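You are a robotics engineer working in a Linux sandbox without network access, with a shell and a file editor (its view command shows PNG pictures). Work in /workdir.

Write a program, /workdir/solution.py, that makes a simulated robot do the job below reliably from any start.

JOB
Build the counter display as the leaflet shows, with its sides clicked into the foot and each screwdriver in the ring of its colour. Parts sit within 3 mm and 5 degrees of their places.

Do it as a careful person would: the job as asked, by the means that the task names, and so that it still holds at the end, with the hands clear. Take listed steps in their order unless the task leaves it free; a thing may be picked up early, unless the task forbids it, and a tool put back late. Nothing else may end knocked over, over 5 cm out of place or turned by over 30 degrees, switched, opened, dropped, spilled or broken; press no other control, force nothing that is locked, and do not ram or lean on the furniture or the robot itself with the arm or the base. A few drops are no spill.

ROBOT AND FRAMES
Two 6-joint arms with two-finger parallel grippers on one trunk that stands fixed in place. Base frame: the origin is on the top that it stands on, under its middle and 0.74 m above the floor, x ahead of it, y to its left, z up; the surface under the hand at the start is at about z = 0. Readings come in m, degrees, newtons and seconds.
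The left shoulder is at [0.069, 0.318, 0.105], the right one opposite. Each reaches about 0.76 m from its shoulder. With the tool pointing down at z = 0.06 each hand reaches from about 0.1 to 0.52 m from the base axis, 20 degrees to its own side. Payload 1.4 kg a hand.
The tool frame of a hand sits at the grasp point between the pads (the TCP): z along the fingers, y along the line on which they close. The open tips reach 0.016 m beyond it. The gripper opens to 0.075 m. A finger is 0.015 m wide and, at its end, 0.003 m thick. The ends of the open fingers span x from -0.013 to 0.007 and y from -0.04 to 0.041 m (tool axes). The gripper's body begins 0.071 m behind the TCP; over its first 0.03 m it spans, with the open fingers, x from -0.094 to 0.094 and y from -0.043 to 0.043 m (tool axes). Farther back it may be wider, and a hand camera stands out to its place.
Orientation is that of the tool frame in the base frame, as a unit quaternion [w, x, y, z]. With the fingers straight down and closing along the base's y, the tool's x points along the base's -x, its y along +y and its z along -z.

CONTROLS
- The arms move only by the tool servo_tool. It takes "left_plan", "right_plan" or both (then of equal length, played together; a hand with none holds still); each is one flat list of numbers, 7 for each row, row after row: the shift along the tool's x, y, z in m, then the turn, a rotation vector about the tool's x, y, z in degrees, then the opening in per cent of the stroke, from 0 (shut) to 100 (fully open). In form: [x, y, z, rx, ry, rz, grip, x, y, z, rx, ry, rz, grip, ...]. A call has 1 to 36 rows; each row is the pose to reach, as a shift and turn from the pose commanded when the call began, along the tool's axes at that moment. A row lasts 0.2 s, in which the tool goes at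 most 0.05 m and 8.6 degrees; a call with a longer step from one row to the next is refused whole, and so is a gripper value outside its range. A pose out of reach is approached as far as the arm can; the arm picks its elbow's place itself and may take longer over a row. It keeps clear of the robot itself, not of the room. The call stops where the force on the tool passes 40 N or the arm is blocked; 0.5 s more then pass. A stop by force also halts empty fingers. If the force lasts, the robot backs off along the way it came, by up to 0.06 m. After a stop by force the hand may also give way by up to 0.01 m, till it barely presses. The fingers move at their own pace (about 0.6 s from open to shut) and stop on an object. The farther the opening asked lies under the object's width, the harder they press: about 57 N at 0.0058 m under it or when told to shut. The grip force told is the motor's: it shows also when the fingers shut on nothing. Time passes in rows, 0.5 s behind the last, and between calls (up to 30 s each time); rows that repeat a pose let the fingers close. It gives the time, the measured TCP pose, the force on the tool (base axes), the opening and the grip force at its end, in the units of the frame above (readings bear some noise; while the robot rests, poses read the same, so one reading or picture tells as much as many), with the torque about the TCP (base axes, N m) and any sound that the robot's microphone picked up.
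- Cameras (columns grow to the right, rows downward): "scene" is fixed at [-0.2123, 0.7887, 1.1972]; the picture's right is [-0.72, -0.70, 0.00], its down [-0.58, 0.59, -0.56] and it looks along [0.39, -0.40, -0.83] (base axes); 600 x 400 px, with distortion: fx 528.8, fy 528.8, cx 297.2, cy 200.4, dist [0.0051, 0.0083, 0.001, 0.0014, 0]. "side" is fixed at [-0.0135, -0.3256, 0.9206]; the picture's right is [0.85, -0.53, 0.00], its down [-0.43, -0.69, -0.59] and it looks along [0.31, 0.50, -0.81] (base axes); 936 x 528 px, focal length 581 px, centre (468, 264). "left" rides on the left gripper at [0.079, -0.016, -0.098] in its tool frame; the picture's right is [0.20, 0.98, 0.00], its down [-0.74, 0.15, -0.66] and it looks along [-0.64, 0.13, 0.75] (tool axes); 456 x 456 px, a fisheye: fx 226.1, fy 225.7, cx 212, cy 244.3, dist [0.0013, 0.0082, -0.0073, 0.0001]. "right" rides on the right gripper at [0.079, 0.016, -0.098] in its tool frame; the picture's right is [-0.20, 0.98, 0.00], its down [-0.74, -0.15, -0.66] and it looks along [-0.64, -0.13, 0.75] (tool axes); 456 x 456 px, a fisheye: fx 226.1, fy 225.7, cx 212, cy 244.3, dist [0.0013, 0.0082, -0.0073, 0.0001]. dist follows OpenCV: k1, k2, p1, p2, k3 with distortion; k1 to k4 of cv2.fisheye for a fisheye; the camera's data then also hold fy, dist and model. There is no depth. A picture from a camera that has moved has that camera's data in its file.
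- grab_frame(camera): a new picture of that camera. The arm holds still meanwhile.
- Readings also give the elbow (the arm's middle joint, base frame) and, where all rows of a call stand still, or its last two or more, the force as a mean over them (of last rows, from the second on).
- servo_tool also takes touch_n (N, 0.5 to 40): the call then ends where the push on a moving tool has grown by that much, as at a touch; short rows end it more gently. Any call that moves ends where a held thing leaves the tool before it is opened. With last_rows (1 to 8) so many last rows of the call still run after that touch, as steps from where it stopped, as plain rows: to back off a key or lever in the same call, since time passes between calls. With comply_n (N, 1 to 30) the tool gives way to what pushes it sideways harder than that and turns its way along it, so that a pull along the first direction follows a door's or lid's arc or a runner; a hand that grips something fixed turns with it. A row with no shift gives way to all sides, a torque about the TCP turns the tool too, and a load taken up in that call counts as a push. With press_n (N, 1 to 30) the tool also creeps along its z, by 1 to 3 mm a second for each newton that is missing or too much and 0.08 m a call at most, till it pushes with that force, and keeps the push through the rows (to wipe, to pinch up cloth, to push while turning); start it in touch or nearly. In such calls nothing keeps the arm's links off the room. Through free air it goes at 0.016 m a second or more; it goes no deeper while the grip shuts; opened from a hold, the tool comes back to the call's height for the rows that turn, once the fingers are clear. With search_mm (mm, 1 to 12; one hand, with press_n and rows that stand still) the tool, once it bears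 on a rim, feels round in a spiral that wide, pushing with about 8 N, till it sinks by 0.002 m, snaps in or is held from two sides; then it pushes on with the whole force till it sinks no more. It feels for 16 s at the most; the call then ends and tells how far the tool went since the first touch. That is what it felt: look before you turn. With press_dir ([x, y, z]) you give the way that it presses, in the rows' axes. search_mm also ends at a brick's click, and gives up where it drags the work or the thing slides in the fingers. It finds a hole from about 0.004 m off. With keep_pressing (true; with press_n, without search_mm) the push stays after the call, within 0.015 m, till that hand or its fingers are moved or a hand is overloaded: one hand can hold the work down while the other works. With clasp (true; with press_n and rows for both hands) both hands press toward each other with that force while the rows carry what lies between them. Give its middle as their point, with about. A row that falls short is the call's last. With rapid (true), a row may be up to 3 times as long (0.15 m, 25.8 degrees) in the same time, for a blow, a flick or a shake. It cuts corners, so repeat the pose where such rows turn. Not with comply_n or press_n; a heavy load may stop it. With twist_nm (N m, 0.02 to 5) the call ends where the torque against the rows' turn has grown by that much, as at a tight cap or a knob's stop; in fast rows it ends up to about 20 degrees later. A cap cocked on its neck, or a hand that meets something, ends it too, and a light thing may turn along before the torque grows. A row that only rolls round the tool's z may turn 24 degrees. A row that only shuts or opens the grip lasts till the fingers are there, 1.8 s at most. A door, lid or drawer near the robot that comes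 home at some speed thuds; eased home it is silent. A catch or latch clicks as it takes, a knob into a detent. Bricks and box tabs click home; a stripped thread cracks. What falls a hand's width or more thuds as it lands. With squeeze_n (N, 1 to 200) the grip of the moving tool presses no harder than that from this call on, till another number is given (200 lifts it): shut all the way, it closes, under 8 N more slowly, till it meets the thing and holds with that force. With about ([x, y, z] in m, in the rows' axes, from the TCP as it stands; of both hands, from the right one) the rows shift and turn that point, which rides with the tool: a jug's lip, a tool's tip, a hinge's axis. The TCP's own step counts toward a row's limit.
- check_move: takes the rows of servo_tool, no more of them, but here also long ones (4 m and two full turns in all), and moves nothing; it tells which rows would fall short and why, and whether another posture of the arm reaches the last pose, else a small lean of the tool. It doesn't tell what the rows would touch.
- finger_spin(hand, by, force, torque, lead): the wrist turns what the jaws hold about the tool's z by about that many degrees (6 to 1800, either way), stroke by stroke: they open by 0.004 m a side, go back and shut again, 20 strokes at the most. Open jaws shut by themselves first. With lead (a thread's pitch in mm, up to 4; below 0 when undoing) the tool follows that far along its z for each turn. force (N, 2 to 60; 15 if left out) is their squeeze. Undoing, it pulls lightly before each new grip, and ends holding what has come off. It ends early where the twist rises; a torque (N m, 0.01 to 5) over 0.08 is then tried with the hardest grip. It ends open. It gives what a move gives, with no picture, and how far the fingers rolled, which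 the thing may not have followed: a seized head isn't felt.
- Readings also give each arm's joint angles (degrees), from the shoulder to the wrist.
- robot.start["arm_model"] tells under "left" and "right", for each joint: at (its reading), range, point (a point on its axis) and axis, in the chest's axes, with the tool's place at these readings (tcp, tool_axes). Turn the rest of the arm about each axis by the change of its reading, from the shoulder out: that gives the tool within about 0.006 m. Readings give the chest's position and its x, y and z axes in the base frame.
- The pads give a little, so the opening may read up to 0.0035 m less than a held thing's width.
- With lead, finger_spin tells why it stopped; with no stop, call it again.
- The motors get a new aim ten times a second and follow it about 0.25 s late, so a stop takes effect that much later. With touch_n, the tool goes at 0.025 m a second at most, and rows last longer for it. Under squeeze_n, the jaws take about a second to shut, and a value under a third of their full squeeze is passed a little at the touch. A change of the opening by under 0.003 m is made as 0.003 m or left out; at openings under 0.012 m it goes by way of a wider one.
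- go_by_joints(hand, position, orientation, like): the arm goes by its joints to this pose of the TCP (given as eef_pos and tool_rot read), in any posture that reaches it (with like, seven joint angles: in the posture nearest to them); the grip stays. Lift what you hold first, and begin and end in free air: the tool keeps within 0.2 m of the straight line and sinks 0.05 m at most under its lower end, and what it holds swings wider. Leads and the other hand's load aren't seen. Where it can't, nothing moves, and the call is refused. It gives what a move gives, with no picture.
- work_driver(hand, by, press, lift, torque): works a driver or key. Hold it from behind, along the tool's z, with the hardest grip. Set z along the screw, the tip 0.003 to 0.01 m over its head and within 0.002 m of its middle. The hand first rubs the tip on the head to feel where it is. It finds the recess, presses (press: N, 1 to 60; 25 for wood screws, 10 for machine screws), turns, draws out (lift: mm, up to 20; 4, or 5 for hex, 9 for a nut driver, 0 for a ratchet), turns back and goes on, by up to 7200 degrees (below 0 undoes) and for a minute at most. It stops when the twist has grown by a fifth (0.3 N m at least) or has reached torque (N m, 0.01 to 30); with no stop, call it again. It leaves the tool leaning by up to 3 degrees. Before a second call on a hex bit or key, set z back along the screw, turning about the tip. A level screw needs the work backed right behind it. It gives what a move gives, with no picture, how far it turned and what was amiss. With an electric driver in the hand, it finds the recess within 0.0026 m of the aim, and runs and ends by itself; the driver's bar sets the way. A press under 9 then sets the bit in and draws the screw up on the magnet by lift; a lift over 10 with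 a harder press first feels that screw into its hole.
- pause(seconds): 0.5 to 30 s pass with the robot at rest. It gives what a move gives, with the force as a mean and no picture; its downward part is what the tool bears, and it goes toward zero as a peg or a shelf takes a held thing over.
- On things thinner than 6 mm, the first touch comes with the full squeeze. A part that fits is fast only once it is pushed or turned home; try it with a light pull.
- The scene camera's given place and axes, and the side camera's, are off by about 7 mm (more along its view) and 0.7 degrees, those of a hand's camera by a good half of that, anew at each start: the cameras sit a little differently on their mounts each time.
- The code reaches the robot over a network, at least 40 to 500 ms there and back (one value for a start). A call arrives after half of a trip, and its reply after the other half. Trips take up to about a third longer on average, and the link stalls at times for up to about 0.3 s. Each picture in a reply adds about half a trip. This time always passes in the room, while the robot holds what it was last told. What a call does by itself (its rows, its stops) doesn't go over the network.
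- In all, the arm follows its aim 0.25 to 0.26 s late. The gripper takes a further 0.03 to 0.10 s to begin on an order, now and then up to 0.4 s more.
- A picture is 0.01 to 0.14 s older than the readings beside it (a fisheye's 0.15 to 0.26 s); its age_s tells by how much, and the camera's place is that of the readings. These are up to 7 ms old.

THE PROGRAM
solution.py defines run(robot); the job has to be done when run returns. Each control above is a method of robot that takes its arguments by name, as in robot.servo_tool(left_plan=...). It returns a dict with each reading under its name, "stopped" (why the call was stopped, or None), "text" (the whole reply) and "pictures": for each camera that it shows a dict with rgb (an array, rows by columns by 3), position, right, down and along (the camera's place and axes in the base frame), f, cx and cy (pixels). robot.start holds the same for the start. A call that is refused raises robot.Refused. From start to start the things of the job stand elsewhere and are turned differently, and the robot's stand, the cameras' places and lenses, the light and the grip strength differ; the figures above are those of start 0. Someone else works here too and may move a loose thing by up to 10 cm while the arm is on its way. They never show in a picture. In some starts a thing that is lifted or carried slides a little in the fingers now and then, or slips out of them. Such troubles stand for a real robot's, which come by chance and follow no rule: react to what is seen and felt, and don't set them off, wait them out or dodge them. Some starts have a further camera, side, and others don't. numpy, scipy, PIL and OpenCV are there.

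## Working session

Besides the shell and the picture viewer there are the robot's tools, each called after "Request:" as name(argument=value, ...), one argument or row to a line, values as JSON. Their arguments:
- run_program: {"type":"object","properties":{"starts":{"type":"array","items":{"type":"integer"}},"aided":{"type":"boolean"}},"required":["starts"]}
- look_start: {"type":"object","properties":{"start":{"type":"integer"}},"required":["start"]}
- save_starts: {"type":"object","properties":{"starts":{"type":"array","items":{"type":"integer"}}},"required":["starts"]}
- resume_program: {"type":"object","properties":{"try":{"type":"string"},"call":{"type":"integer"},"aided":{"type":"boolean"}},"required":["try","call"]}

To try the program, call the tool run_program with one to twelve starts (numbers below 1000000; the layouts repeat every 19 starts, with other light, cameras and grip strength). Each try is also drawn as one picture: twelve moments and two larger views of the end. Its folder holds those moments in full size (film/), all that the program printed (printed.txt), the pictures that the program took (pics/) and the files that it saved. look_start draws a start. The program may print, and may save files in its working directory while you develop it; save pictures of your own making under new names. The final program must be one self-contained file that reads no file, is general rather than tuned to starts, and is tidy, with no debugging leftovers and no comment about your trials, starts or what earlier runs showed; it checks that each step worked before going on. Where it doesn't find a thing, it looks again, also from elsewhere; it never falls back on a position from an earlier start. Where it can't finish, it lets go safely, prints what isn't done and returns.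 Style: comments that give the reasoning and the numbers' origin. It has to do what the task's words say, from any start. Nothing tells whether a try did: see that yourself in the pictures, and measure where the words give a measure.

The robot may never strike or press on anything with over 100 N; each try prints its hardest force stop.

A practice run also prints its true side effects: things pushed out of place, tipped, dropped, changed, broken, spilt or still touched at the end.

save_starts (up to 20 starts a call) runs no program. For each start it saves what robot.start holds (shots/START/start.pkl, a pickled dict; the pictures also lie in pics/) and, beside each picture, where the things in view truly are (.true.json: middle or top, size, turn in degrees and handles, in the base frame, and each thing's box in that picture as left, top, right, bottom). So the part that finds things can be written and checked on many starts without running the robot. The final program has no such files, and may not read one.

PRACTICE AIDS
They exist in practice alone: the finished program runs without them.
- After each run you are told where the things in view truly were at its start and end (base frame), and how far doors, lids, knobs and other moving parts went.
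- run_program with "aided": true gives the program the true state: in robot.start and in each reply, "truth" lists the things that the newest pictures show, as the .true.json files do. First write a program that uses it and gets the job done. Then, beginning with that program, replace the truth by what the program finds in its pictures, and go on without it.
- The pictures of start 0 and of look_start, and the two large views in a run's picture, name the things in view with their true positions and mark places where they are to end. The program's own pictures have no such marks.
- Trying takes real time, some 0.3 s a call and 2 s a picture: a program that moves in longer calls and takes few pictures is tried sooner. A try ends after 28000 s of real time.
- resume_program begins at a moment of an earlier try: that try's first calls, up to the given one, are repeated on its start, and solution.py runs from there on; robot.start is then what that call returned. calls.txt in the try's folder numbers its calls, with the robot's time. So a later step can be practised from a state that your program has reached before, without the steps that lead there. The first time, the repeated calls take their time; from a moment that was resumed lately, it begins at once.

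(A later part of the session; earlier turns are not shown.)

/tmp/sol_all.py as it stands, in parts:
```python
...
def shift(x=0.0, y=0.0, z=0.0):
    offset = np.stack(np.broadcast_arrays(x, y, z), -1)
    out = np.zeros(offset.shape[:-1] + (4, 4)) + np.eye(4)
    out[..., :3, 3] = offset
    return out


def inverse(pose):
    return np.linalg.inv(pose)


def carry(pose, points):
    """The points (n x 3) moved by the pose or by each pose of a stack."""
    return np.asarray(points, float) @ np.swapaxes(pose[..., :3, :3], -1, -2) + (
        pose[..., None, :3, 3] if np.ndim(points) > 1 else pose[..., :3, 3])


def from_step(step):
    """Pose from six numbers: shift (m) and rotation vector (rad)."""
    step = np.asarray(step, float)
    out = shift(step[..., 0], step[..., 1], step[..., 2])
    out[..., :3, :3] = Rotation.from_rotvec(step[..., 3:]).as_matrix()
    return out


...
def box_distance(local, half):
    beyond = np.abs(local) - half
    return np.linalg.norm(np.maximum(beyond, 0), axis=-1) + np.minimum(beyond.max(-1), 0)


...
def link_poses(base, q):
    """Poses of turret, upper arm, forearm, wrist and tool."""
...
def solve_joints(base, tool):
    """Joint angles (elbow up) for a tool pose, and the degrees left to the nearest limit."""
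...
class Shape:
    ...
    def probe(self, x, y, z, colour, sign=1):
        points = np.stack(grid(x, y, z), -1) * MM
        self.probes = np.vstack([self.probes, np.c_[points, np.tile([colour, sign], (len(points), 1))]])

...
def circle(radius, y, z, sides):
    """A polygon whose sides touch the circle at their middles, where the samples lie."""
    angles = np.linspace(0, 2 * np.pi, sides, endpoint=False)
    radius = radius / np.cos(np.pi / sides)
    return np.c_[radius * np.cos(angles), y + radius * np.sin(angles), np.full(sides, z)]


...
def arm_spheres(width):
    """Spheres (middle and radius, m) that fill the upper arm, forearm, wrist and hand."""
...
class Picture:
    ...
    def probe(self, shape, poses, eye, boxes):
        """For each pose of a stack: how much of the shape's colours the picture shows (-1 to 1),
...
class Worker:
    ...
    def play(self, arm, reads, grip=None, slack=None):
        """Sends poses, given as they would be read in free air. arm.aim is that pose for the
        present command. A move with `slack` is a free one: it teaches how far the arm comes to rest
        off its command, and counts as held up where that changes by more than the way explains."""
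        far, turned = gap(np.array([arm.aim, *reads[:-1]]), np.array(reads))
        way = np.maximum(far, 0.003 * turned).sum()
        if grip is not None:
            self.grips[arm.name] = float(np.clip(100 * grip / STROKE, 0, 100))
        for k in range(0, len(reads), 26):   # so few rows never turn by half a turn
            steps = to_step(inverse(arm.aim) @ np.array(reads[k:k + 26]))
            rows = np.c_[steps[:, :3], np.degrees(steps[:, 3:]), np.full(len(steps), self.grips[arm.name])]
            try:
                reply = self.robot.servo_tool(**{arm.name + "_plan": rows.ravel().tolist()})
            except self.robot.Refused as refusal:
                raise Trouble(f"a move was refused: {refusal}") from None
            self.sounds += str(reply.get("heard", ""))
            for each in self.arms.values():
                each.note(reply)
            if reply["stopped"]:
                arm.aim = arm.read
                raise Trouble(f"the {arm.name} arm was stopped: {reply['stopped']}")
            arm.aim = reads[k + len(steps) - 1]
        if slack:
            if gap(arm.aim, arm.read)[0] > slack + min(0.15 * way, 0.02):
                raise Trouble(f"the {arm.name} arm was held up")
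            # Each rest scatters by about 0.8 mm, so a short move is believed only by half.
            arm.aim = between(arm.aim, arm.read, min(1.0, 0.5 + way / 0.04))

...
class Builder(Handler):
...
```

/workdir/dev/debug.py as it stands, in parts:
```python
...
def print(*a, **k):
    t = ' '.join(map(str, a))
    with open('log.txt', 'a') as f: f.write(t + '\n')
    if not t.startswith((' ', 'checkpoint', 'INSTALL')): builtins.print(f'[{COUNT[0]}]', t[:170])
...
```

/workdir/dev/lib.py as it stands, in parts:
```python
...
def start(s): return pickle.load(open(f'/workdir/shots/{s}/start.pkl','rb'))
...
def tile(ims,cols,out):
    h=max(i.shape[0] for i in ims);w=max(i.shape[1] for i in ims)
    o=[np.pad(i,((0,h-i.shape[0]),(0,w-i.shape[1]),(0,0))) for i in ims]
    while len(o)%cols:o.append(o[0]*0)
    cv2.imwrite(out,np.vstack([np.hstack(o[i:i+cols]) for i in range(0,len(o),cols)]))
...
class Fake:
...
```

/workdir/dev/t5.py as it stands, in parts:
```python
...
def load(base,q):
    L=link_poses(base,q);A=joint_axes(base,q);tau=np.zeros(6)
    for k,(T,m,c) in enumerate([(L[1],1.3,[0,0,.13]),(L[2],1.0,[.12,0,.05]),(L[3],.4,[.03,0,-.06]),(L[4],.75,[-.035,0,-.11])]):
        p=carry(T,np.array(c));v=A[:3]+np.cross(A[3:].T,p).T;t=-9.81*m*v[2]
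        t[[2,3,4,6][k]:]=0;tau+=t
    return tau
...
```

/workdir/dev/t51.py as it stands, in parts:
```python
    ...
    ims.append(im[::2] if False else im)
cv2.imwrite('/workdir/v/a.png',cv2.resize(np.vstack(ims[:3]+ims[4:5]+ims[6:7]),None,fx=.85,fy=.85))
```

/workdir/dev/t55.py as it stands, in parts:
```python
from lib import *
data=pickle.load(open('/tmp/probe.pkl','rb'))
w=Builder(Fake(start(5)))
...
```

```bash
cd /workdir/dev; cat > t56.py <<'E'
from lib import *
data=pickle.load(open('/tmp/probe.pkl','rb'))
w=Builder(Fake(start(5))); rng=np.random.default_rng(0)
def frames(hand,q):
    base=w.arms[hand].base; L=link_poses(base,q)
    return np.stack([np.broadcast_to(np.eye(4),L[0].shape),np.broadcast_to(base,L[0].shape),*L],1)
C=np.concatenate([frames(h,qs[max(0,k-8):k]) for h,qs,k,why,t in data if k>0])
B=np.concatenate([frames(h,qs[k:k+1]) for h,qs,k,why,t in data if 'body' in why and k>0])
Q=np.concatenate([qs[k:k+1] for h,qs,k,why,t in data if 'body' in why and k>0])
names=['room','base','turret','upper','fore','wrist','tool']; left=np.ones(len(B),bool)
box={0:([-.1,-.15,0],[.1,.15,.5]),1:([-.06,-.06,-.1],[.06,.06,.05]),2:([-.06,-.06,-.1],[.08,.06,.05]),3:([-.06,-.06,-.03],[.06,.06,.3]),4:([0,-.04,-.03],[.28,.04,.1]),5:([-.04,-.04,-.11],[.1,.04,.04]),6:([-.1,-.06,-.2],[.1,.06,.02])}
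def score(a,b,X,RC,RB):
    def d(R): return np.linalg.norm(carry(R,X[:,3:])-X[:,:3],axis=-1)
    dc=np.sort(d(RC),0)[1]; db=d(RB)
    return (1/(1+np.exp(np.clip((db-dc)/.003,-30,30)))).sum(0),dc,db
for it in range(9):
    best=(0,)
    for a,b in [(0,6),(0,5),(0,4),(1,6),(2,6),(3,6),(3,5),(3,4),(4,6),(2,4),(2,5)]:
        RC=inverse(C[:,a])@C[:,b]; RB=(inverse(B[:,a])@B[:,b])[left]
        lo=np.r_[box[a][0],box[b][0]]; hi=np.r_[box[a][1],box[b][1]]
        X=rng.uniform(lo,hi,(400,6))
        for s in (.03,.02,.01,.005,0):
            sc,dc,db=score(a,b,X,RC,RB); o=np.argsort(-sc)[:10]
            if sc[o[0]]>best[0]: best=(sc[o[0]],a,b,X[o[0]],dc[o[0]],db[:,o[0]])
            X=np.clip(np.repeat(X[o],20,0)+s*rng.normal(size=(200,6)),lo,hi)
    sc,a,b,X,R,db=best; hit=db<R+.003
    print(names[a],(X[:3]*1e3).round(),names[b],(X[3:]*1e3).round(),'R',round(R*1e3),'explains',hit.sum(),'of',left.sum(),Q[left][hit].mean(0).round(),Q[left][hit].std(0).round(),flush=True)
    left[np.flatnonzero(left)[hit]]=False
E
python3 t56.py
```

```text
upper [-49. -25.  64.] fore [ 0. 34.  0.] R 214 explains 242 of 242 [-15.   6. 132.  48.  -3.  -3.] [71. 26. 19. 33. 32. 53.]Traceback (most recent call last):
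  File "/workdir/dev/t56.py", line 26, in <module>
    sc,a,b,X,R,db=best; hit=db<R+.003
    ^^^^^^^^^^^^^
ValueError: not enough values to unpack (expected 6, got 1)
```

```bash
cd /workdir/dev; sed -i 's/(3,5),(3,4),(4,6),(2,4),(2,5)\]/(3,5),(4,6),(2,5)]/; s/hit=db<R+.003/hit=db<R+.002/; s/(db-dc)\/.003/(db-dc+.002)\/.002/' t56.py; python3 t56.py
```

```text
upper [ 20. -35. 256.] wrist [-1. 29.  0.] R 238 explains 178 of 242 [  1.  11. 135.  60.  -1.   0.] [61. 25.  9. 19. 32. 55.]
room [-100.  -82.  275.] tool [ -43.  -13. -121.] R 123 explains 22 of 64 [-100.    6.   93.   39.  -13.  -20.] [47.  7. 12. 13. 29. 32.]
room [-40.  53.  46.] tool [ -1. -60. -96.] R 97 explains 5 of 42 [-99.   1. 141.  -3. -39.   0.] [ 4. 18. 21. 46. 17. 19.]
upper [ 10.  59. 253.] wrist [-4.  6. 13.] R 230 explains 18 of 37 [-28. -33. 153.  -5.   2.  -9.] [85. 17.  6. 14. 35. 53.]
room [  12. -125.  396.] tool [22. 60. 20.] R 73 explains 4 of 19 [-100.  -14.  100.    5.  -11.  -14.] [11. 11. 34. 48. 30. 37.]
base [ 8. -9. -6.] tool [ -21.   -9. -153.] R 134 explains 3 of 15 [ 22.  -5. 153.  58. -25. -48.] [40. 21.  2.  7. 42. 22.]
room [ 34.  39. 228.] tool [ -2.   3. -87.] R 29 explains 3 of 12 [-36. -21. 152. -46. -10. -10.] [99. 12. 13.  7. 49. 63.]
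room [ 22. -91.  69.] tool [  34.   -9. -166.] R 95 explains 2 of 9 [ 80.  -3. 151. -46. -14.  27.] [ 3.  8.  5.  4. 12. 17.]
room [-38.  12. 199.] tool [ -9. -48. -66.] R 55 explains 2 of 7 [-87. -10. 127.  10.  19. -12.] [ 2. 15. 25. 39.  2. 14.]
```

```bash
cd /workdir/dev; cat > t57.py <<'E'
from lib import *
data=pickle.load(open('/tmp/probe.pkl','rb'))
ims=[]
for i,j in((2,3),(2,1)):
    im=np.full((600,600,3),255,'uint8')
    def P(q): return (int((q[i]-80)*6),int(300-q[j]*3))
    for n,(h,qs,k,why,t) in enumerate(data):
        for q in qs[8:k]: cv2.circle(im,P(q),1,(0,160,0),-1)
    for n,(h,qs,k,why,t) in enumerate(data):
        if 'body' in why and k>0:
            tr=np.linalg.norm(link_poses(shift(.06,.3 if h=='left' else -.3,.105),qs[k])[-1][:2,3])<.2
            cv2.circle(im,P(qs[k]),3,(255,0,0) if tr else (0,0,255),-1)
    for e in range(80,180,10): cv2.putText(im,str(e),((e-80)*6,595),0,.4,0)
    for e in range(-90,100,30): cv2.putText(im,str(e),(0,300-e*3),0,.4,0)
    ims.append(im)
tile(ims,2,'/workdir/v/a.png')
E
python3 t57.py
```

```text
(no output)
```

View /workdir/v/a.png

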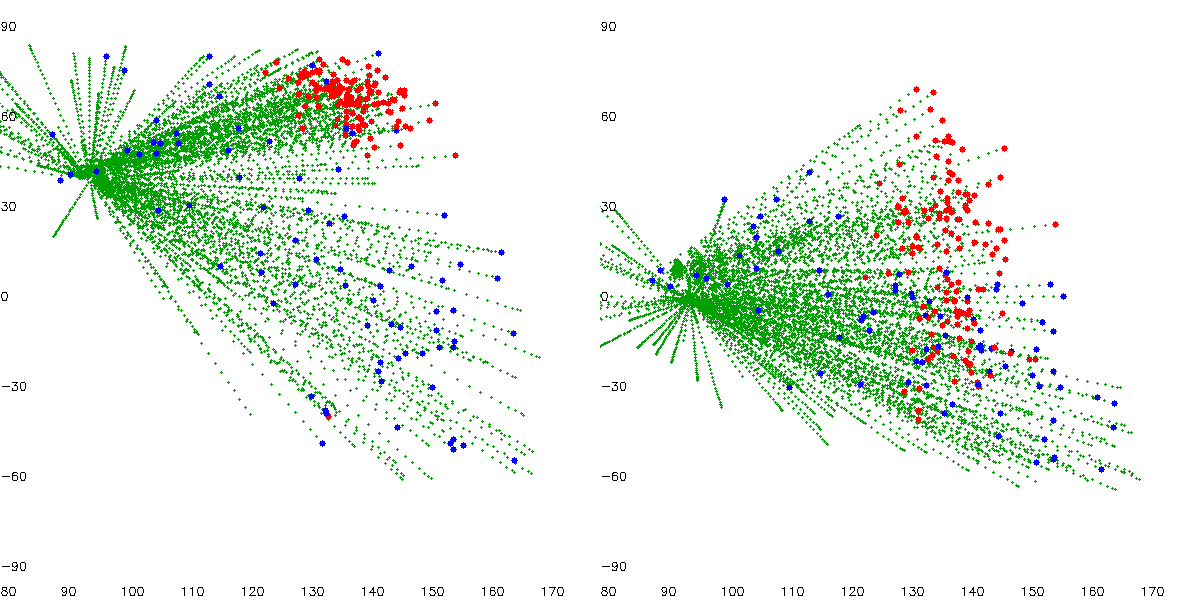

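```bash
cd /workdir/dev; sed -i 's/for a,b in \[.*\]:/for a,b in [(1,6),(2,6),(3,6)]:/; s/for it in range(9)/for it in range(7)/' t56.py; sed -i "s/^names=/far=np.linalg.norm(B[:,6,:2,3],axis=1)>.2;B=B[far];Q=Q[far];C=C[np.linalg.norm(C[:,6,:2,3]-C[:,1,:2,3],axis=1)<.22]\nnames=/" t56.py; python3 t56.py; cat > t58.py <<'E'
from lib import *
data=pickle.load(open('/tmp/probe.pkl','rb'))
w=Builder(Fake(start(5)))
sp=arm_spheres(.075)[-1]; sp=np.vstack([sp,[.079,0,-.105,.022]])
def own(h,q):
    L=link_poses(w.arms[h].base,q); P=carry(L[4],sp[:,:3])
    d=box_distance(carry(inverse(L[1]),P)-[0,0,.13],np.array([.035,.04,.15]))-sp[:,3]
    return d
b=[];a=[]
for h,qs,k,why,t in data:
    if 'body' in why and k>0 and np.linalg.norm(link_poses(w.arms[h].base,qs[k])[-1][:2,3])>.2:
        d=own(h,qs[k-1:k+1]); b.append((*(d.min(1)*1e3),*(sp[d[1].argmin(),:3]*1e3),*qs[k]))
b=np.array(b); b=b[np.argsort(-b[:,1])]; print(b[:25].round()); print(np.percentile(b[:,1],[5,25,50,75,95]))
E
python3 t58.py
```

```text
base [ 47. -21. -70.] tool [-24.  -8. -76.] R 74 explains 21 of 141 [ -2.  36. 142.  66.   7.   7.] [30. 13.  5.  5. 27. 64.]
turret [ 0.  0. -1.] tool [  83.  -13. -100.] R 73 explains 18 of 120 [-14.  10. 140.  66.  -7.  -5.] [58. 25.  4.  8. 35. 37.]
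base [  0.  60. -50.] tool [-14. -35.  -6.] R 65 explains 15 of 102 [ 43.  10. 136.  71. -15.  43.] [21. 18.  5.  5. 12. 33.]
upper [-59.  -8. -11.] tool [-43.  -6. -40.] R 167 explains 15 of 87 [ 18.  -8. 142.  71.  11.  -9.] [43. 12.  4.  5. 14. 59.]
turret [ -42.  -58. -100.] tool [-64. -11. -22.] R 117 explains 7 of 72 [ 31.  50. 138.  68.  11.  12.] [45. 12.  4.  6. 15. 72.]
base [ -9. -60. -37.] tool [-53.   4. -52.] R 121 explains 7 of 65 [-69.   7. 138.  70.   0.  -9.] [20. 20.  3.  4. 16. 60.]
upper [ 19. -58.  35.] tool [ 84. -47. -78.] R 31 explains 6 of 58 [ 16.  15. 135.  67.  28.  14.] [31. 36.  3.  7. 25. 15.]
[[ 234.  231.  -44.    0. -160.  -91.   -6.  135.  -39.  -20.   98.]
 [  94.   80.  -83.  -48.  -63.   86.   39.  127.   70.  -12.  102.]
 [  94.   80.   79.    0. -105.   78.   31.  130.   62.   55.   65.]
 [  87.   73.   79.    0. -105.  -86.   30.  131.   64.  -45.  -69.]
 [  86.   69.   79.    0. -105.  -68.   26.  131.   68.  -48.  -74.]
 [  82.   69.   -4.  -49.  -52.  -73.   26.  130.   72.   37.  101.]
 [  71.   63.   -2.   46.  -39.   98.    9.  128.   74.   -2.  -84.]
 [  67.   58.   -4.   48.  -63.   25.   60.  137.   70.  -63.  -91.]
 [  67.   56.    6.   40.   14.   75.    8.  124.   76.   -0.  -44.]
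 [  68.   51.  -22.  -49.  -52.  -61.   19.  136.   65.  -15.   79.]
 [  59.   51.    5.  -40.    7.   41.   22.  126.   79.    1.   83.]
 [  60.   49.   -4.  -49.  -52.   -7.   31.  141.   58.  -29.   64.]
 [  60.   48.   -4.  -49.  -52.   41.   40.  140.   61.   -4.   86.]
 [  59.   47.   -4.   49.  -52.   42.   27.  140.   61.  -45.  -74.]
 [  53.   42.   -4.  -49.  -52.   45.   50.  140.   59.   -3.   65.]
 [  55.   42.   -2.  -46.  -39.   63.   21.  133.   71.  -28.   36.]
 [  57.   42.  -40.  -49.  -52.   87.   -0.  139.   65.   26.   99.]
 [  56.   41.  -58.   49.  -52.  -38.   32.  138.   66.   13.  -94.]
 [  48.   39.    3.  -42.  -17.   47.   63.  130.   75.    8.   63.]
 [  53.   38.   -4.  -49.  -52.  -85.   -4.  136.   68.   15.   79.]
 [  51.   38.   79.    0. -105.  -79.   34.  130.   57.  -19.  -24.]
 [  49.   38.    1.  -44.  -27. -100.   30.  134.   70.   26.   63.]
 [  50.   37.   -4.   49.  -52.   75.  -18.  135.   73.  -20.  -98.]
 [  44.   36.  -36.  -44.  -27.   71.  -17.  132.   78.   12.   98.]
 [  50.   35.   -4.   49.  -52.   60.    3.  139.   65.  -41.  -77.]]
[-13.57  -2.28   8.04  28.7   57.91]
```

```bash
cd /workdir/dev; cat > t58.py <<'E'
from lib import *
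from scipy.optimize import differential_evolution
data=pickle.load(open('/tmp/probe.pkl','rb'))
w=Builder(Fake(start(5)))
sp=arm_spheres(.075)[-1]; sp=np.vstack([sp,[.079,0,-.105,.022]])
def loc(h,q):
    L=link_poses(w.arms[h].base,q); P=carry(L[4],sp[:,:3])
    return np.stack([carry(inverse(L[1]),P),carry(inverse(L[0]),P),P-w.arms[h].base[:3,3],P],1)
B=[];C=[];Q=[]
for h,qs,k,why,t in data:
    if k<10: continue
    l=loc(h,qs[max(8,k-5):k+1]); ok=(l[:,3,:,2].min(1)>0)&(np.linalg.norm(l[:,3,:,:2],axis=-1).min(1)>.1)&(np.linalg.norm(l[:,2,:,:2],axis=-1).min(1)<.16)
    n=len(l)-(k<36)
    C+=list(l[:n][ok[:n]])
    if 'body' in why and ok[-1]: B.append(l[-1]);Q.append(qs[k])
B=np.array(B,'f');C=np.array(C,'f');print(len(B),len(C))
def parts(l,x):
    u=box_distance(l[:,0]-[x[0],0,x[1]],np.array([x[2],x[3],x[4]]))-sp[:,3]
    t=box_distance(l[:,1]-[x[5],0,x[6]],np.array([x[7],x[8],x[9]]))-sp[:,3]
    p=box_distance(l[:,2]-[0,0,-.105],np.array([.036,.1,.008]))-sp[:,3]-x[10]
    return np.stack([u,t,p],1)
x0=np.array([0,.13,.035,.04,.15,.005,-.035,.05,.045,.07,0])
for name,S in(('B',B),('C',C)):
    d=parts(S,x0).min((1,2))*1e3; print(name,np.percentile(d,[0,5,25,50,75,95,100]).round())
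d=parts(B,x0); o=np.argsort(-d.min((1,2)))
for k in o[:40]:
    j=np.unravel_index(d[k].argmin(),d[k].shape); print((d[k].min(1)*1e3).round(),(sp[j[1],:3]*1e3).round(),(B[k,j[0],j[1]]*1e3).round(),Q[k].round())
q=solve_joints(w.arms['left'].base,shift(.0759,.1514,.0501)@from_step(np.r_[0,0,0,Rotation.from_quat([.065,.996,-.018,-.05]).as_rotvec()]))[0]
d=parts(loc('left',q[None]),x0)[0]; print(q,d.min(1)*1e3,sp[d.argmin(1)]*1e3)
E
python3 t58.py
```

```text
54 338
B [-42. -23. -13.  -5.   5.  28.  40.]
C [-34.  -8.   7.  20.  36.  59. 174.]
[56. 46. 40.] [-4. 40. 14.] [ 27. 106. -55.] [ 75.   8. 124.  76.  -0. -44.]
[37. 35. 36.] [-58.  49. -52.] [101.  46.  25.] [ 75. -18. 135.  73. -20. -98.]
[36. 32. 51.] [-58. -49. -52.] [ 98. -31.  35.] [ 71. -17. 132.  78.  12.  98.]
[25. 26. 45.] [  1. -44. -27.] [ 66.  42. -27.] [ 44. -16. 136.  72.  -6.  70.]
[34. 31. 25.] [ -4. -40.  14.] [-21. 104. -70.] [ 59.  15. 132.  72. -29.  25.]
[34. 21. 40.] [-22. -41.  -8.] [ 77.  55. -49.] [ 24.  17. 133.  77. -18.  68.]
[42. 31. 19.] [-58. -49. -52.] [ 46. 117. -74.] [ 63.  21. 133.  71. -28.  36.]
[20. 18. 42.] [ -4. -49. -52.] [84. 53.  3.] [ 53.  -8. 140.  70. -24.  56.]
[16. 12. 29.] [ -4.  49. -52.] [ 78. -36. -36.] [ 75. -18. 148.  57.  26. -37.]
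[10. 15. 18.] [  79.    0. -105.] [39. 71. 50.] [ 35. -25. 145.  63. -21.  26.]
[ 7. 12. 24.] [ -4.  49. -52.] [ 53. -16. -26.] [ 51. -17. 141.  71. -11. -88.]
[32.  7. 24.] [  6. -40.  14.] [ 64.  17. -69.] [ 37.  17. 130.  74.  -8.  32.]
[ 7.  7. 61.] [  79.    0. -105.] [ 64. -14.  17.] [ 31.   1. 132.  78. -51. -53.]
[ 6. 11. 28.] [ -4.  49. -52.] [ 50.  19. -29.] [-70. -29. 143.  66. -11. -54.]
[ 1.  2. 75.] [  4. -41.  -8.] [ 39.   6. -19.] [-63. -29. 133.  80.  -1.  44.]
[ 5. -0. 70.] [  79.    0. -105.] [ 77. -29.  28.] [ 64. -17. 134.  73. -42. -49.]
[ 1. -1. 78.] [  79.    0. -105.] [76. -3. 15.] [ 38. -21. 141.  48. -17. -10.]
[ -1.  45. 119.] [  79.    0. -105.] [56. 23. 85.] [-61. -30. 131.  76. -37.  -8.]
[ 6. -2. 19.] [  79.    0. -105.] [ 55. -64.  43.] [ 91. -24. 142.  60.   3. -29.]
[ 0. -2. 25.] [  79.    0. -105.] [73. 38. 44.] [ 87.  -6. 133.  76.  30.  41.]
[ 5. -2. 40.] [  6. -40.  14.] [ 55. -44. -52.] [ 77.  -9. 137.  80.  30.  93.]
[  4.  -3. 101.] [  79.    0. -105.] [ 74. -12.  29.] [-17. -19. 139.  52.  11.  -0.]
[ -4.  28. 113.] [  79.    0. -105.] [53.  9. 66.] [ -4. -37. 133.  71.  -0.   4.]
[-4. 21. 28.] [  79.    0. -105.] [53.  4. 76.] [-34.   9. 131.  75.  18.  11.]
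[ 8. -4. 22.] [  6. -40.  14.] [ 53.   6. -72.] [-44.  -6. 140.  70.   3.  52.]
[ 5. -4. 48.] [  6. -40.  14.] [ 53.  28. -42.] [-70.  -2. 134.  79. -15.  21.]
[-5. 22. 59.] [  79.    0. -105.] [52. 36. 65.] [ 44. -20. 135.  70.  -6.  14.]
[-5. 23. 85.] [  79.    0. -105.] [ 52. -38.  90.] [-40. -40. 133.  76.  17. -10.]
[ 3. -6. 92.] [  79.    0. -105.] [ 71. -11.  37.] [-21. -17. 136.  60.  42.  19.]
[-6. -7. 28.] [  6. -40.  14.] [ 50. -14. -65.] [-18.   4. 136.  73.  -1.  23.]
[ 1. -7. 27.] [ 6. 40. 14.] [ 50.  -4. -71.] [-13. -14. 142.  69.   1. -40.]
[  2. -10.  88.] [  79.    0. -105.] [ 67. -11.  37.] [-43. -27. 139.  52.  10.  -0.]
[  2. -10.  46.] [-58.  49. -52.] [ 56. -38. -38.] [ 17.   9. 147.  69.  32. -75.]
[ -4. -10. 108.] [  79.    0. -105.] [66. 12. 37.] [-63. -11. 135.  69. -54. -32.]
[ -5. -10.  80.] [ -4.  48. -63.] [ 56. -40.  24.] [ 79. -28. 143.  76.  38. -21.]
[  7. -11.  26.] [  6. -40.  14.] [ 46.  13. -70.] [  6.  -4. 140.  70.  -6.  34.]
[ -7. -12.   6.] [  79.    0. -105.] [55. 55. 13.] [ 80.  -4. 142.  75.  30.  54.]
[ -3. -12.  84.] [  79.    0. -105.] [55. -1. 45.] [-75. -35. 139.  56. -11.  -6.]
[ -1. -12.  10.] [  1.  44. -27.] [ 47. -39. -53.] [ 11.  -5. 147.  64.  19. -39.]
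[-12. -12.  -1.] [  79.    0. -105.] [ 63. -45.  40.] [ 92.  -0. 138.  73. -20. -36.]
[-62.97 -20.84 139.93  62.08   5.98 -55.44] [31.18 36.   26.47] [[ -4.   49.  -52.   11.5]
 [ -4.   49.  -52.   11.5]
 [ -4.   39.5  13.5   2. ]]
```

```bash
cd /workdir/dev; cat > t59.py <<'E'
from lib import *
data=pickle.load(open('/tmp/probe.pkl','rb'))
w=Builder(Fake(start(5))); rng=np.random.default_rng(0)
sp=arm_spheres(.075)[-1]; sp=np.vstack([sp,[.079,0,-.105,.022]])
B=[];C=[]
def fr(h,q):
    L=link_poses(w.arms[h].base,q); P=carry(L[4],sp[:,:3])
    ok=(P[:,:,2].min(1)>0)&(np.linalg.norm(P[...,:2],axis=-1).min(1)>.1)&(np.linalg.norm((P-w.arms[h].base[:3,3])[...,:2],axis=-1).min(1)<.16)
    return np.stack([inverse(L[1])@L[4],inverse(L[0])@L[4]],1),ok
for h,qs,k,why,t in data:
    if k<10: continue
    l,ok=fr(h,qs[max(8,k-8):k+1]); n=len(l)-(k<36)
    C+=list(l[:n][ok[:n]])
    if 'body' in why and ok[-1]: B.append(l[-1])
B.append(fr('left',np.array([[-62.97,-20.84,139.93,62.08,5.98,-55.44]]))[0][0])
B=np.array(B);C=np.array(C)
def own(S,s):
    u=box_distance(carry(S[:,0],s[:,:3])-[0,0,.13],np.array([.035,.04,.15]))
    t=box_distance(carry(S[:,1],s[:,:3])-[.005,0,-.035],np.array([.05,.045,.07]))
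    return (np.minimum(u,t)-s[:,3]).min(1)
b0,c0=own(B,sp),own(C,sp); res=[]
print('base',(b0>.003).sum(),len(B),(c0<0).sum(),len(C))
for i in range(6000):
    x,y,z,r=rng.uniform([-.09,.02,-.14,.01],[.02,.1,0,.06]); s=np.array([[x,y,z,r],[x,-y,z,r]])
    b,c=np.minimum(b0,own(B,s)),np.minimum(c0,own(C,s))
    res.append((np.maximum(b,0).sum()*1e3*2+np.maximum(-c,0).sum()*1e3,x*1e3,y*1e3,z*1e3,r*1e3,(b>.003).sum(),b.max()*1e3,b[-1]*1e3,(c<0).sum()))
res.sort(); print(np.array(res[:8]).round())
E
python3 t59.py
```

```text
base 15 55 47 499
[[745. -16.  89. -63.  11.   9.  46.   8.  56.]
 [746. -24.  84. -52.  12.   9.  46.  13.  54.]
 [757. -24.  85. -62.  13.  10.  46.  13.  55.]
 [757.  -8.  81. -60.  14.  10.  46.   6.  60.]
 [758. -22.  95. -67.  11.   9.  46.   8.  57.]
 [758. -20.  85. -69.  14.   9.  46.  11.  55.]
 [758. -10.  81. -55.  11.  10.  46.   9.  56.]
 [760. -26.  82. -58.  15.   9.  46.  14.  55.]]
```

```bash
cd /workdir; grep -h "Trying again\|Stopped\|FOOT MOVED\|left the tool" runs/02[034]*/log.txt | sed 's/[0-9.]* mm/N mm/; s/call [0-9]*//; s/F \[.*//' | sort | uniq -c | sort -k1,1nr; grep -c "" runs/024*/log.txt; for s in 4 8; do awk '/INSTALL two-hole/{f=1} f' runs/024_start$s/log.txt | grep -v "  look\|checkpoint\|in hand" | cut -c1-130 | head -22; done
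```

```text
     23 FOOT MOVED
     10 Trying again, as the left arm was held up.
      8 Trying again, as no hand can take the two-hole rail where it is.
      5  FOOT MOVED
      5 Trying again, as no hand can take the green driver where it is.
      5 Trying again, as no hand can take the orange driver where it is.
      5 Trying again, as the sign sits N mm off its place.
      5 Trying again, as the yellow driver is not where it was.
      4 Trying again, as the right arm was held up.
      2 Stopped, as no hand can take the two-hole rail where it is.
      2 Trying again, as the green driver does not go in.
      2 Trying again, as the two-hole rail sits N mm off its place.
      1 Stopped, as no hand can take the green driver where it is.
      1 Stopped, as no hand can take the orange driver where it is.
      1 Stopped, as the green driver does not go in.
      1 Stopped, as the left arm was held up.
      1 Stopped, as the sign sits N mm off its place.
      1 Stopped, as the yellow driver is not where it was.
      1 Trying again, as the foot would not turn.
      1 Trying again, as the green driver jams.
      1 Trying again, as the second side does not go in.
      1 Trying again, as the two-hole rail does not go in.
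runs/024_start10/log.txt:442
runs/024_start18/log.txt:393
runs/024_start2/log.txt:1384
runs/024_start4/log.txt:176
runs/024_start5/log.txt:275
runs/024_start6/log.txt:479
runs/024_start7/log.txt:397
runs/024_start8/log.txt:193
INSTALL two-hole rail t 322.6 call 147
 PICK two-hole rail left at [  0. -15.  23.] z [-0.   -0.09 -1.  ] x [-0.   -1.    0.09]
   clamp w 0.0392 [-0.3  0.  -0.9 -0.  -0.3  0. ]
     seen [ 1.9  1.9 34.8  0.4  1.9 31.2] rot [-0.9 -4.7  0.4]
     seen [ 0.2 -0.2 21.8 -0.8 -0.2 19.5] rot [-0.6 -4.7  0.3]
     bear () [ 0.6  0.1 11.8 -0.5  0.1 12. ] rot [ 0.1 -5.2  0.3] F [0.3 1.1 1.7]
     seen [-0.3  0.1 11.5 -0.3  0.1 12.1] rot [ 0.1 -5.9 -0. ]
     bear (0.0,) [-0.2  0.5 11.4 -0.5  0.5 11.9] rot [ 0.1 -5.9  0.1] F [-0.3  0.1  2.2]
     refit two-hole rail 0.89
     confirm [ 0.8  0.1  8.3 -0.9  0.   8.6] rot [  0.1 -11.    0.4]
 PRESS
     bear (8,) [ 0.8  0.1  8.3 -0.9  0.   8.6] rot [  0.1 -11.    0.4] F [ 0.3  0.8 11.4]
     bear () [ 0.8  0.1  8.3 -0.9  0.   8.6] rot [  0.1 -11.    0.4] F [-0.1 -0.7 -0.7]
     refit two-hole rail 0.88
     confirm [ 1.3 -0.1  7.  -0.7 -0.1  7.8] rot [ 0.2 -9.3  0.5]
Trying again, as the two-hole rail sits 7.8 mm off its place.
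INSTALL two-hole rail t 411.5 call 188
Trying again, as no hand can take the two-hole rail where it is.
INSTALL two-hole rail t 415.0 call 190
Trying again, as no hand can take the two-hole rail where it is.
INSTALL two-hole rail t 418.6 call 192
Trying again, as no hand can take the two-hole rail where it is.
INSTALL two-hole rail t 352.9 call 152
 PICK two-hole rail left at [  0. -15.  23.] z [-0.   -0.09 -1.  ] x [-0.   -1.    0.09]
   clamp w 0.0392 [ 0.1  0.  -1.   0.  -0.   0. ]
     seen [ 1.2 -0.2 34.7  0.3 -0.2 30.5] rot [-1.1 -5.6  0.3]
     seen [ 1.3  0.3 22.3 -0.4  0.3 22.9] rot [ 0.2 -5.2  0.4]
     bear () [-0.5 -0.1 12.5 -0.5 -0.1 12.6] rot [ 0.  -4.9 -0. ] F [0.2 0.2 2.1]
     seen [-0.6  0.  13.  -0.5  0.  13.1] rot [ 0.  -5.7 -0. ]
     bear (0.0,) [-0.4  0.2 12.7 -0.9  0.2 12.6] rot [-0.  -5.7  0.1] F [-1.4 -0.3  1.2]
     refit two-hole rail 0.88
     confirm [-1.3 -0.4  9.4 -1.  -0.4  9.2] rot [ -0.1 -12.1  -0.1]
 PRESS
     bear (8,) [-1.3 -0.4  9.4 -1.  -0.4  9.2] rot [ -0.1 -12.1  -0.1] F [-1.   0.6 13.1]
     bear () [-1.3 -0.4  9.4 -1.  -0.4  9.2] rot [ -0.1 -12.1  -0.1] F [-0.2  0.7 -0.2]
     refit two-hole rail 0.88
     confirm [-0.2 -0.3  7.6 -0.6 -0.3  8.3] rot [  0.2 -10.4   0.1]
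Trying again, as the two-hole rail sits 8.3 mm off its place.
INSTALL two-hole rail t 447.8 call 194
Trying again, as no hand can take the two-hole rail where it is.
INSTALL two-hole rail t 451.4 call 196
Trying again, as no hand can take the two-hole rail where it is.
INSTALL two-hole rail t 455.1 call 198
Trying again, as no hand can take the two-hole rail where it is.
```

```bash
cd /workdir; grep -h "lean\b.*=\|(0.00[0-9], -[0-9]" runs/020_start0/solution.py runs/021_start9/solution.py runs/019_start0/solution.py| cut -c1-160 | head; for r in 019_start0 019_start9 020_start0 020_start9 020_start1 023_start1 024_start6 024_start7 024_start10 024_start2 024_start18; do echo == $r; awk '/INSTALL two-hole/{f=1} /INSTALL sign/{f=0} f' runs/$r/log.txt | grep "bear\|confirm\|PRESS" | cut -c1-110 | tail -5; done
```

```text
    along, way, tilt, lean = grid([0.034] if shape.butt < 0.08 else [0.058, 0.074], [0, 180],
    def __init__(self, part, base, goals, points, entry, play, drop=0.0, lean=0):
        self.drop, self.lean, self.goal = drop, turn(1, lean), self.goals[0]
            for (name, (x, z)), way in zip(STEPS.items(), [(0.0, 0), (0.009, -7)])]
    along, way, tilt, lean = grid([0.034] if shape.butt < 0.08 else [0.058, 0.074], [0, 180],
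    def __init__(self, part, base, goals, points, entry, play, drop=0.0, lean=0):
        self.drop, self.lean, self.goal = drop, turn(1, lean), self.goals[0]
            for (name, (x, z)), way in zip(STEPS.items(), [(0.0, 0), (0.009, -7)])]
    along, way, tilt, lean = grid([0.034] if shape.butt < 0.08 else [0.058, 0.074], [0, 180],
    def __init__(self, part, base, goals, points, entry, play, drop=0.0, lean=0):
== 019_start0
== 019_start9
== 020_start0
     bear () [-0.5  1.  22.1 -0.1  1.  20.5] rot [-0.4 -6.9 -0.1] F [-1.4  0.4 -2.3]
     bear () [ 253.1  217.9  -73.   181.9 -210.2  -74.5] rot [  0.3  -0.6 161.1] F [-0.5  0.1  0.1]
     bear () [-0.5 -1.  11.3 -0.6 -1.  10. ] rot [-0.3 -6.9  0.1] F [ 0.4 -0.3  0.7]
     bear () [ 0.1 -0.6  7.6 -0.9 -0.6  8.9] rot [ 0.3 -6.8  0.2] F [ 1.1 -1.9 -0.9]
     confirm [ 0.1  0.7  0.9  0.4  0.7 -0.1] rot [-0.3 -0.2 -0.1]
== 020_start9
     bear () [ 0.  -0.8 12.1  0.4 -0.8 12.5] rot [ 0.1 -7.4 -0.1] F [2.2 0.2 0.5]
     bear () [ 0.2 -1.  11.8  0.6 -1.  12.2] rot [ 0.1 -7.4 -0.1] F [2.6 1.4 0.9]
     confirm [-0.2 -0.2  0.5  0.8 -0.2 -0.7] rot [-0.3  0.1 -0.2]
== 020_start1
     bear () [ 2.1  0.3 11.4  1.9  0.3 11.7] rot [ 0.1 -7.9  0.1] F [-3.1  0.6 -3.2]
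     bear () [ 2.4  1.2 11.1  1.4  1.2 11.4] rot [ 0.1 -7.9  0.3] F [ 0.3 -0.9  0.7]
     confirm [ 1.4  0.6 -0.6 -0.3  0.6  0. ] rot [ 0.2 -1.4  0.4]
== 023_start1
     bear () [ 0.9  0.1 11.5  0.2  0.1 11.5] rot [ 0.  -5.1  0.2] F [ 1.5 -1.   1.7]
     bear (0.0,) [ 0.2  0.7  9.4 -0.2  0.7  8.6] rot [-0.2 -4.7  0.1] F [ 1.7 -0.2 -0.1]
     confirm [ 0.2 -0.2 -1.   0.1 -0.2 -0.9] rot [0.  0.4 0. ]
== 024_start6
     confirm [ 4.4 -0.1  6.2  0.1 -0.2  7.6] rot [  0.5 -10.    1.1]
 PRESS
     bear (8,) [ 4.4 -0.1  6.2  0.1 -0.2  7.6] rot [  0.5 -10.    1.1] F [-1.4  0.1 10.4]
     bear () [ 4.4 -0.1  6.2  0.1 -0.2  7.6] rot [  0.5 -10.    1.1] F [ 0.2 -0.6 -2.1]
     confirm [ 0.1 -0.2  0.1 -0.  -0.2  0.3] rot [ 0.1 -0.6  0. ]
== 024_start7
     bear () [-0.4  0.2 10.6 -0.3  0.2 11.7] rot [ 0.3 -5.  -0.1] F [0.8 1.7 0.2]
     bear (0.0,) [-0.4 -0.7 11.2  0.1 -0.7 11.3] rot [ 0.  -5.3 -0.1] F [1.  1.8 0. ]
     confirm [-0.1  0.2 -0.1  0.1  0.2 -0.9] rot [-0.2 -0.8 -0. ]
== 024_start10
     bear () [ 0.1  0.3 12.8 -0.6  0.3 11.8] rot [-0.3 -5.1  0.2] F [ 0.6 -1.2  0.9]
     bear (0.0,) [ 0.6  0.6 10.9 -0.7  0.6 10.5] rot [-0.1 -5.2  0.3] F [ 0.2 -1.5  0. ]
     confirm [ 0.1 -0.1 -0.6 -0.  -0.1  0.1] rot [ 0.2 -0.4  0. ]
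== 024_start2
     bear () [ 0.   0.1 10.9 -0.2  0.1 10.8] rot [-0.  -5.5  0.1] F [-1.3  1.1  0.8]
     bear (0.0,) [ 0.2  0.9 10.3 -0.8  0.9 10.5] rot [ 0.  -5.5  0.3] F [-2.3 -0.3  0.5]
     confirm [-0.1  0.1 -0.  -0.2  0.1 -0.4] rot [-0.1 -0.4  0. ]
== 024_start18
     bear () [221.4  -8.6 -70.3 175.5 -13.5 -71.8] rot [-0.4 -0.1 12. ] F [4.5 0.1 2.6]
     bear () [-0.5  1.4 10.2  0.   1.4 12.8] rot [ 0.7 -5.2 -0.2] F [-0.5  1.   1.2]
     bear (0.0,) [-0.9  0.7 10.6  0.7  0.7 11.1] rot [ 0.1 -5.  -0.4] F [-0.5  1.3  0.9]
     confirm [-0.1  0.4 -0.   0.   0.4  0.1] rot [ 0. -0. -0.]
```

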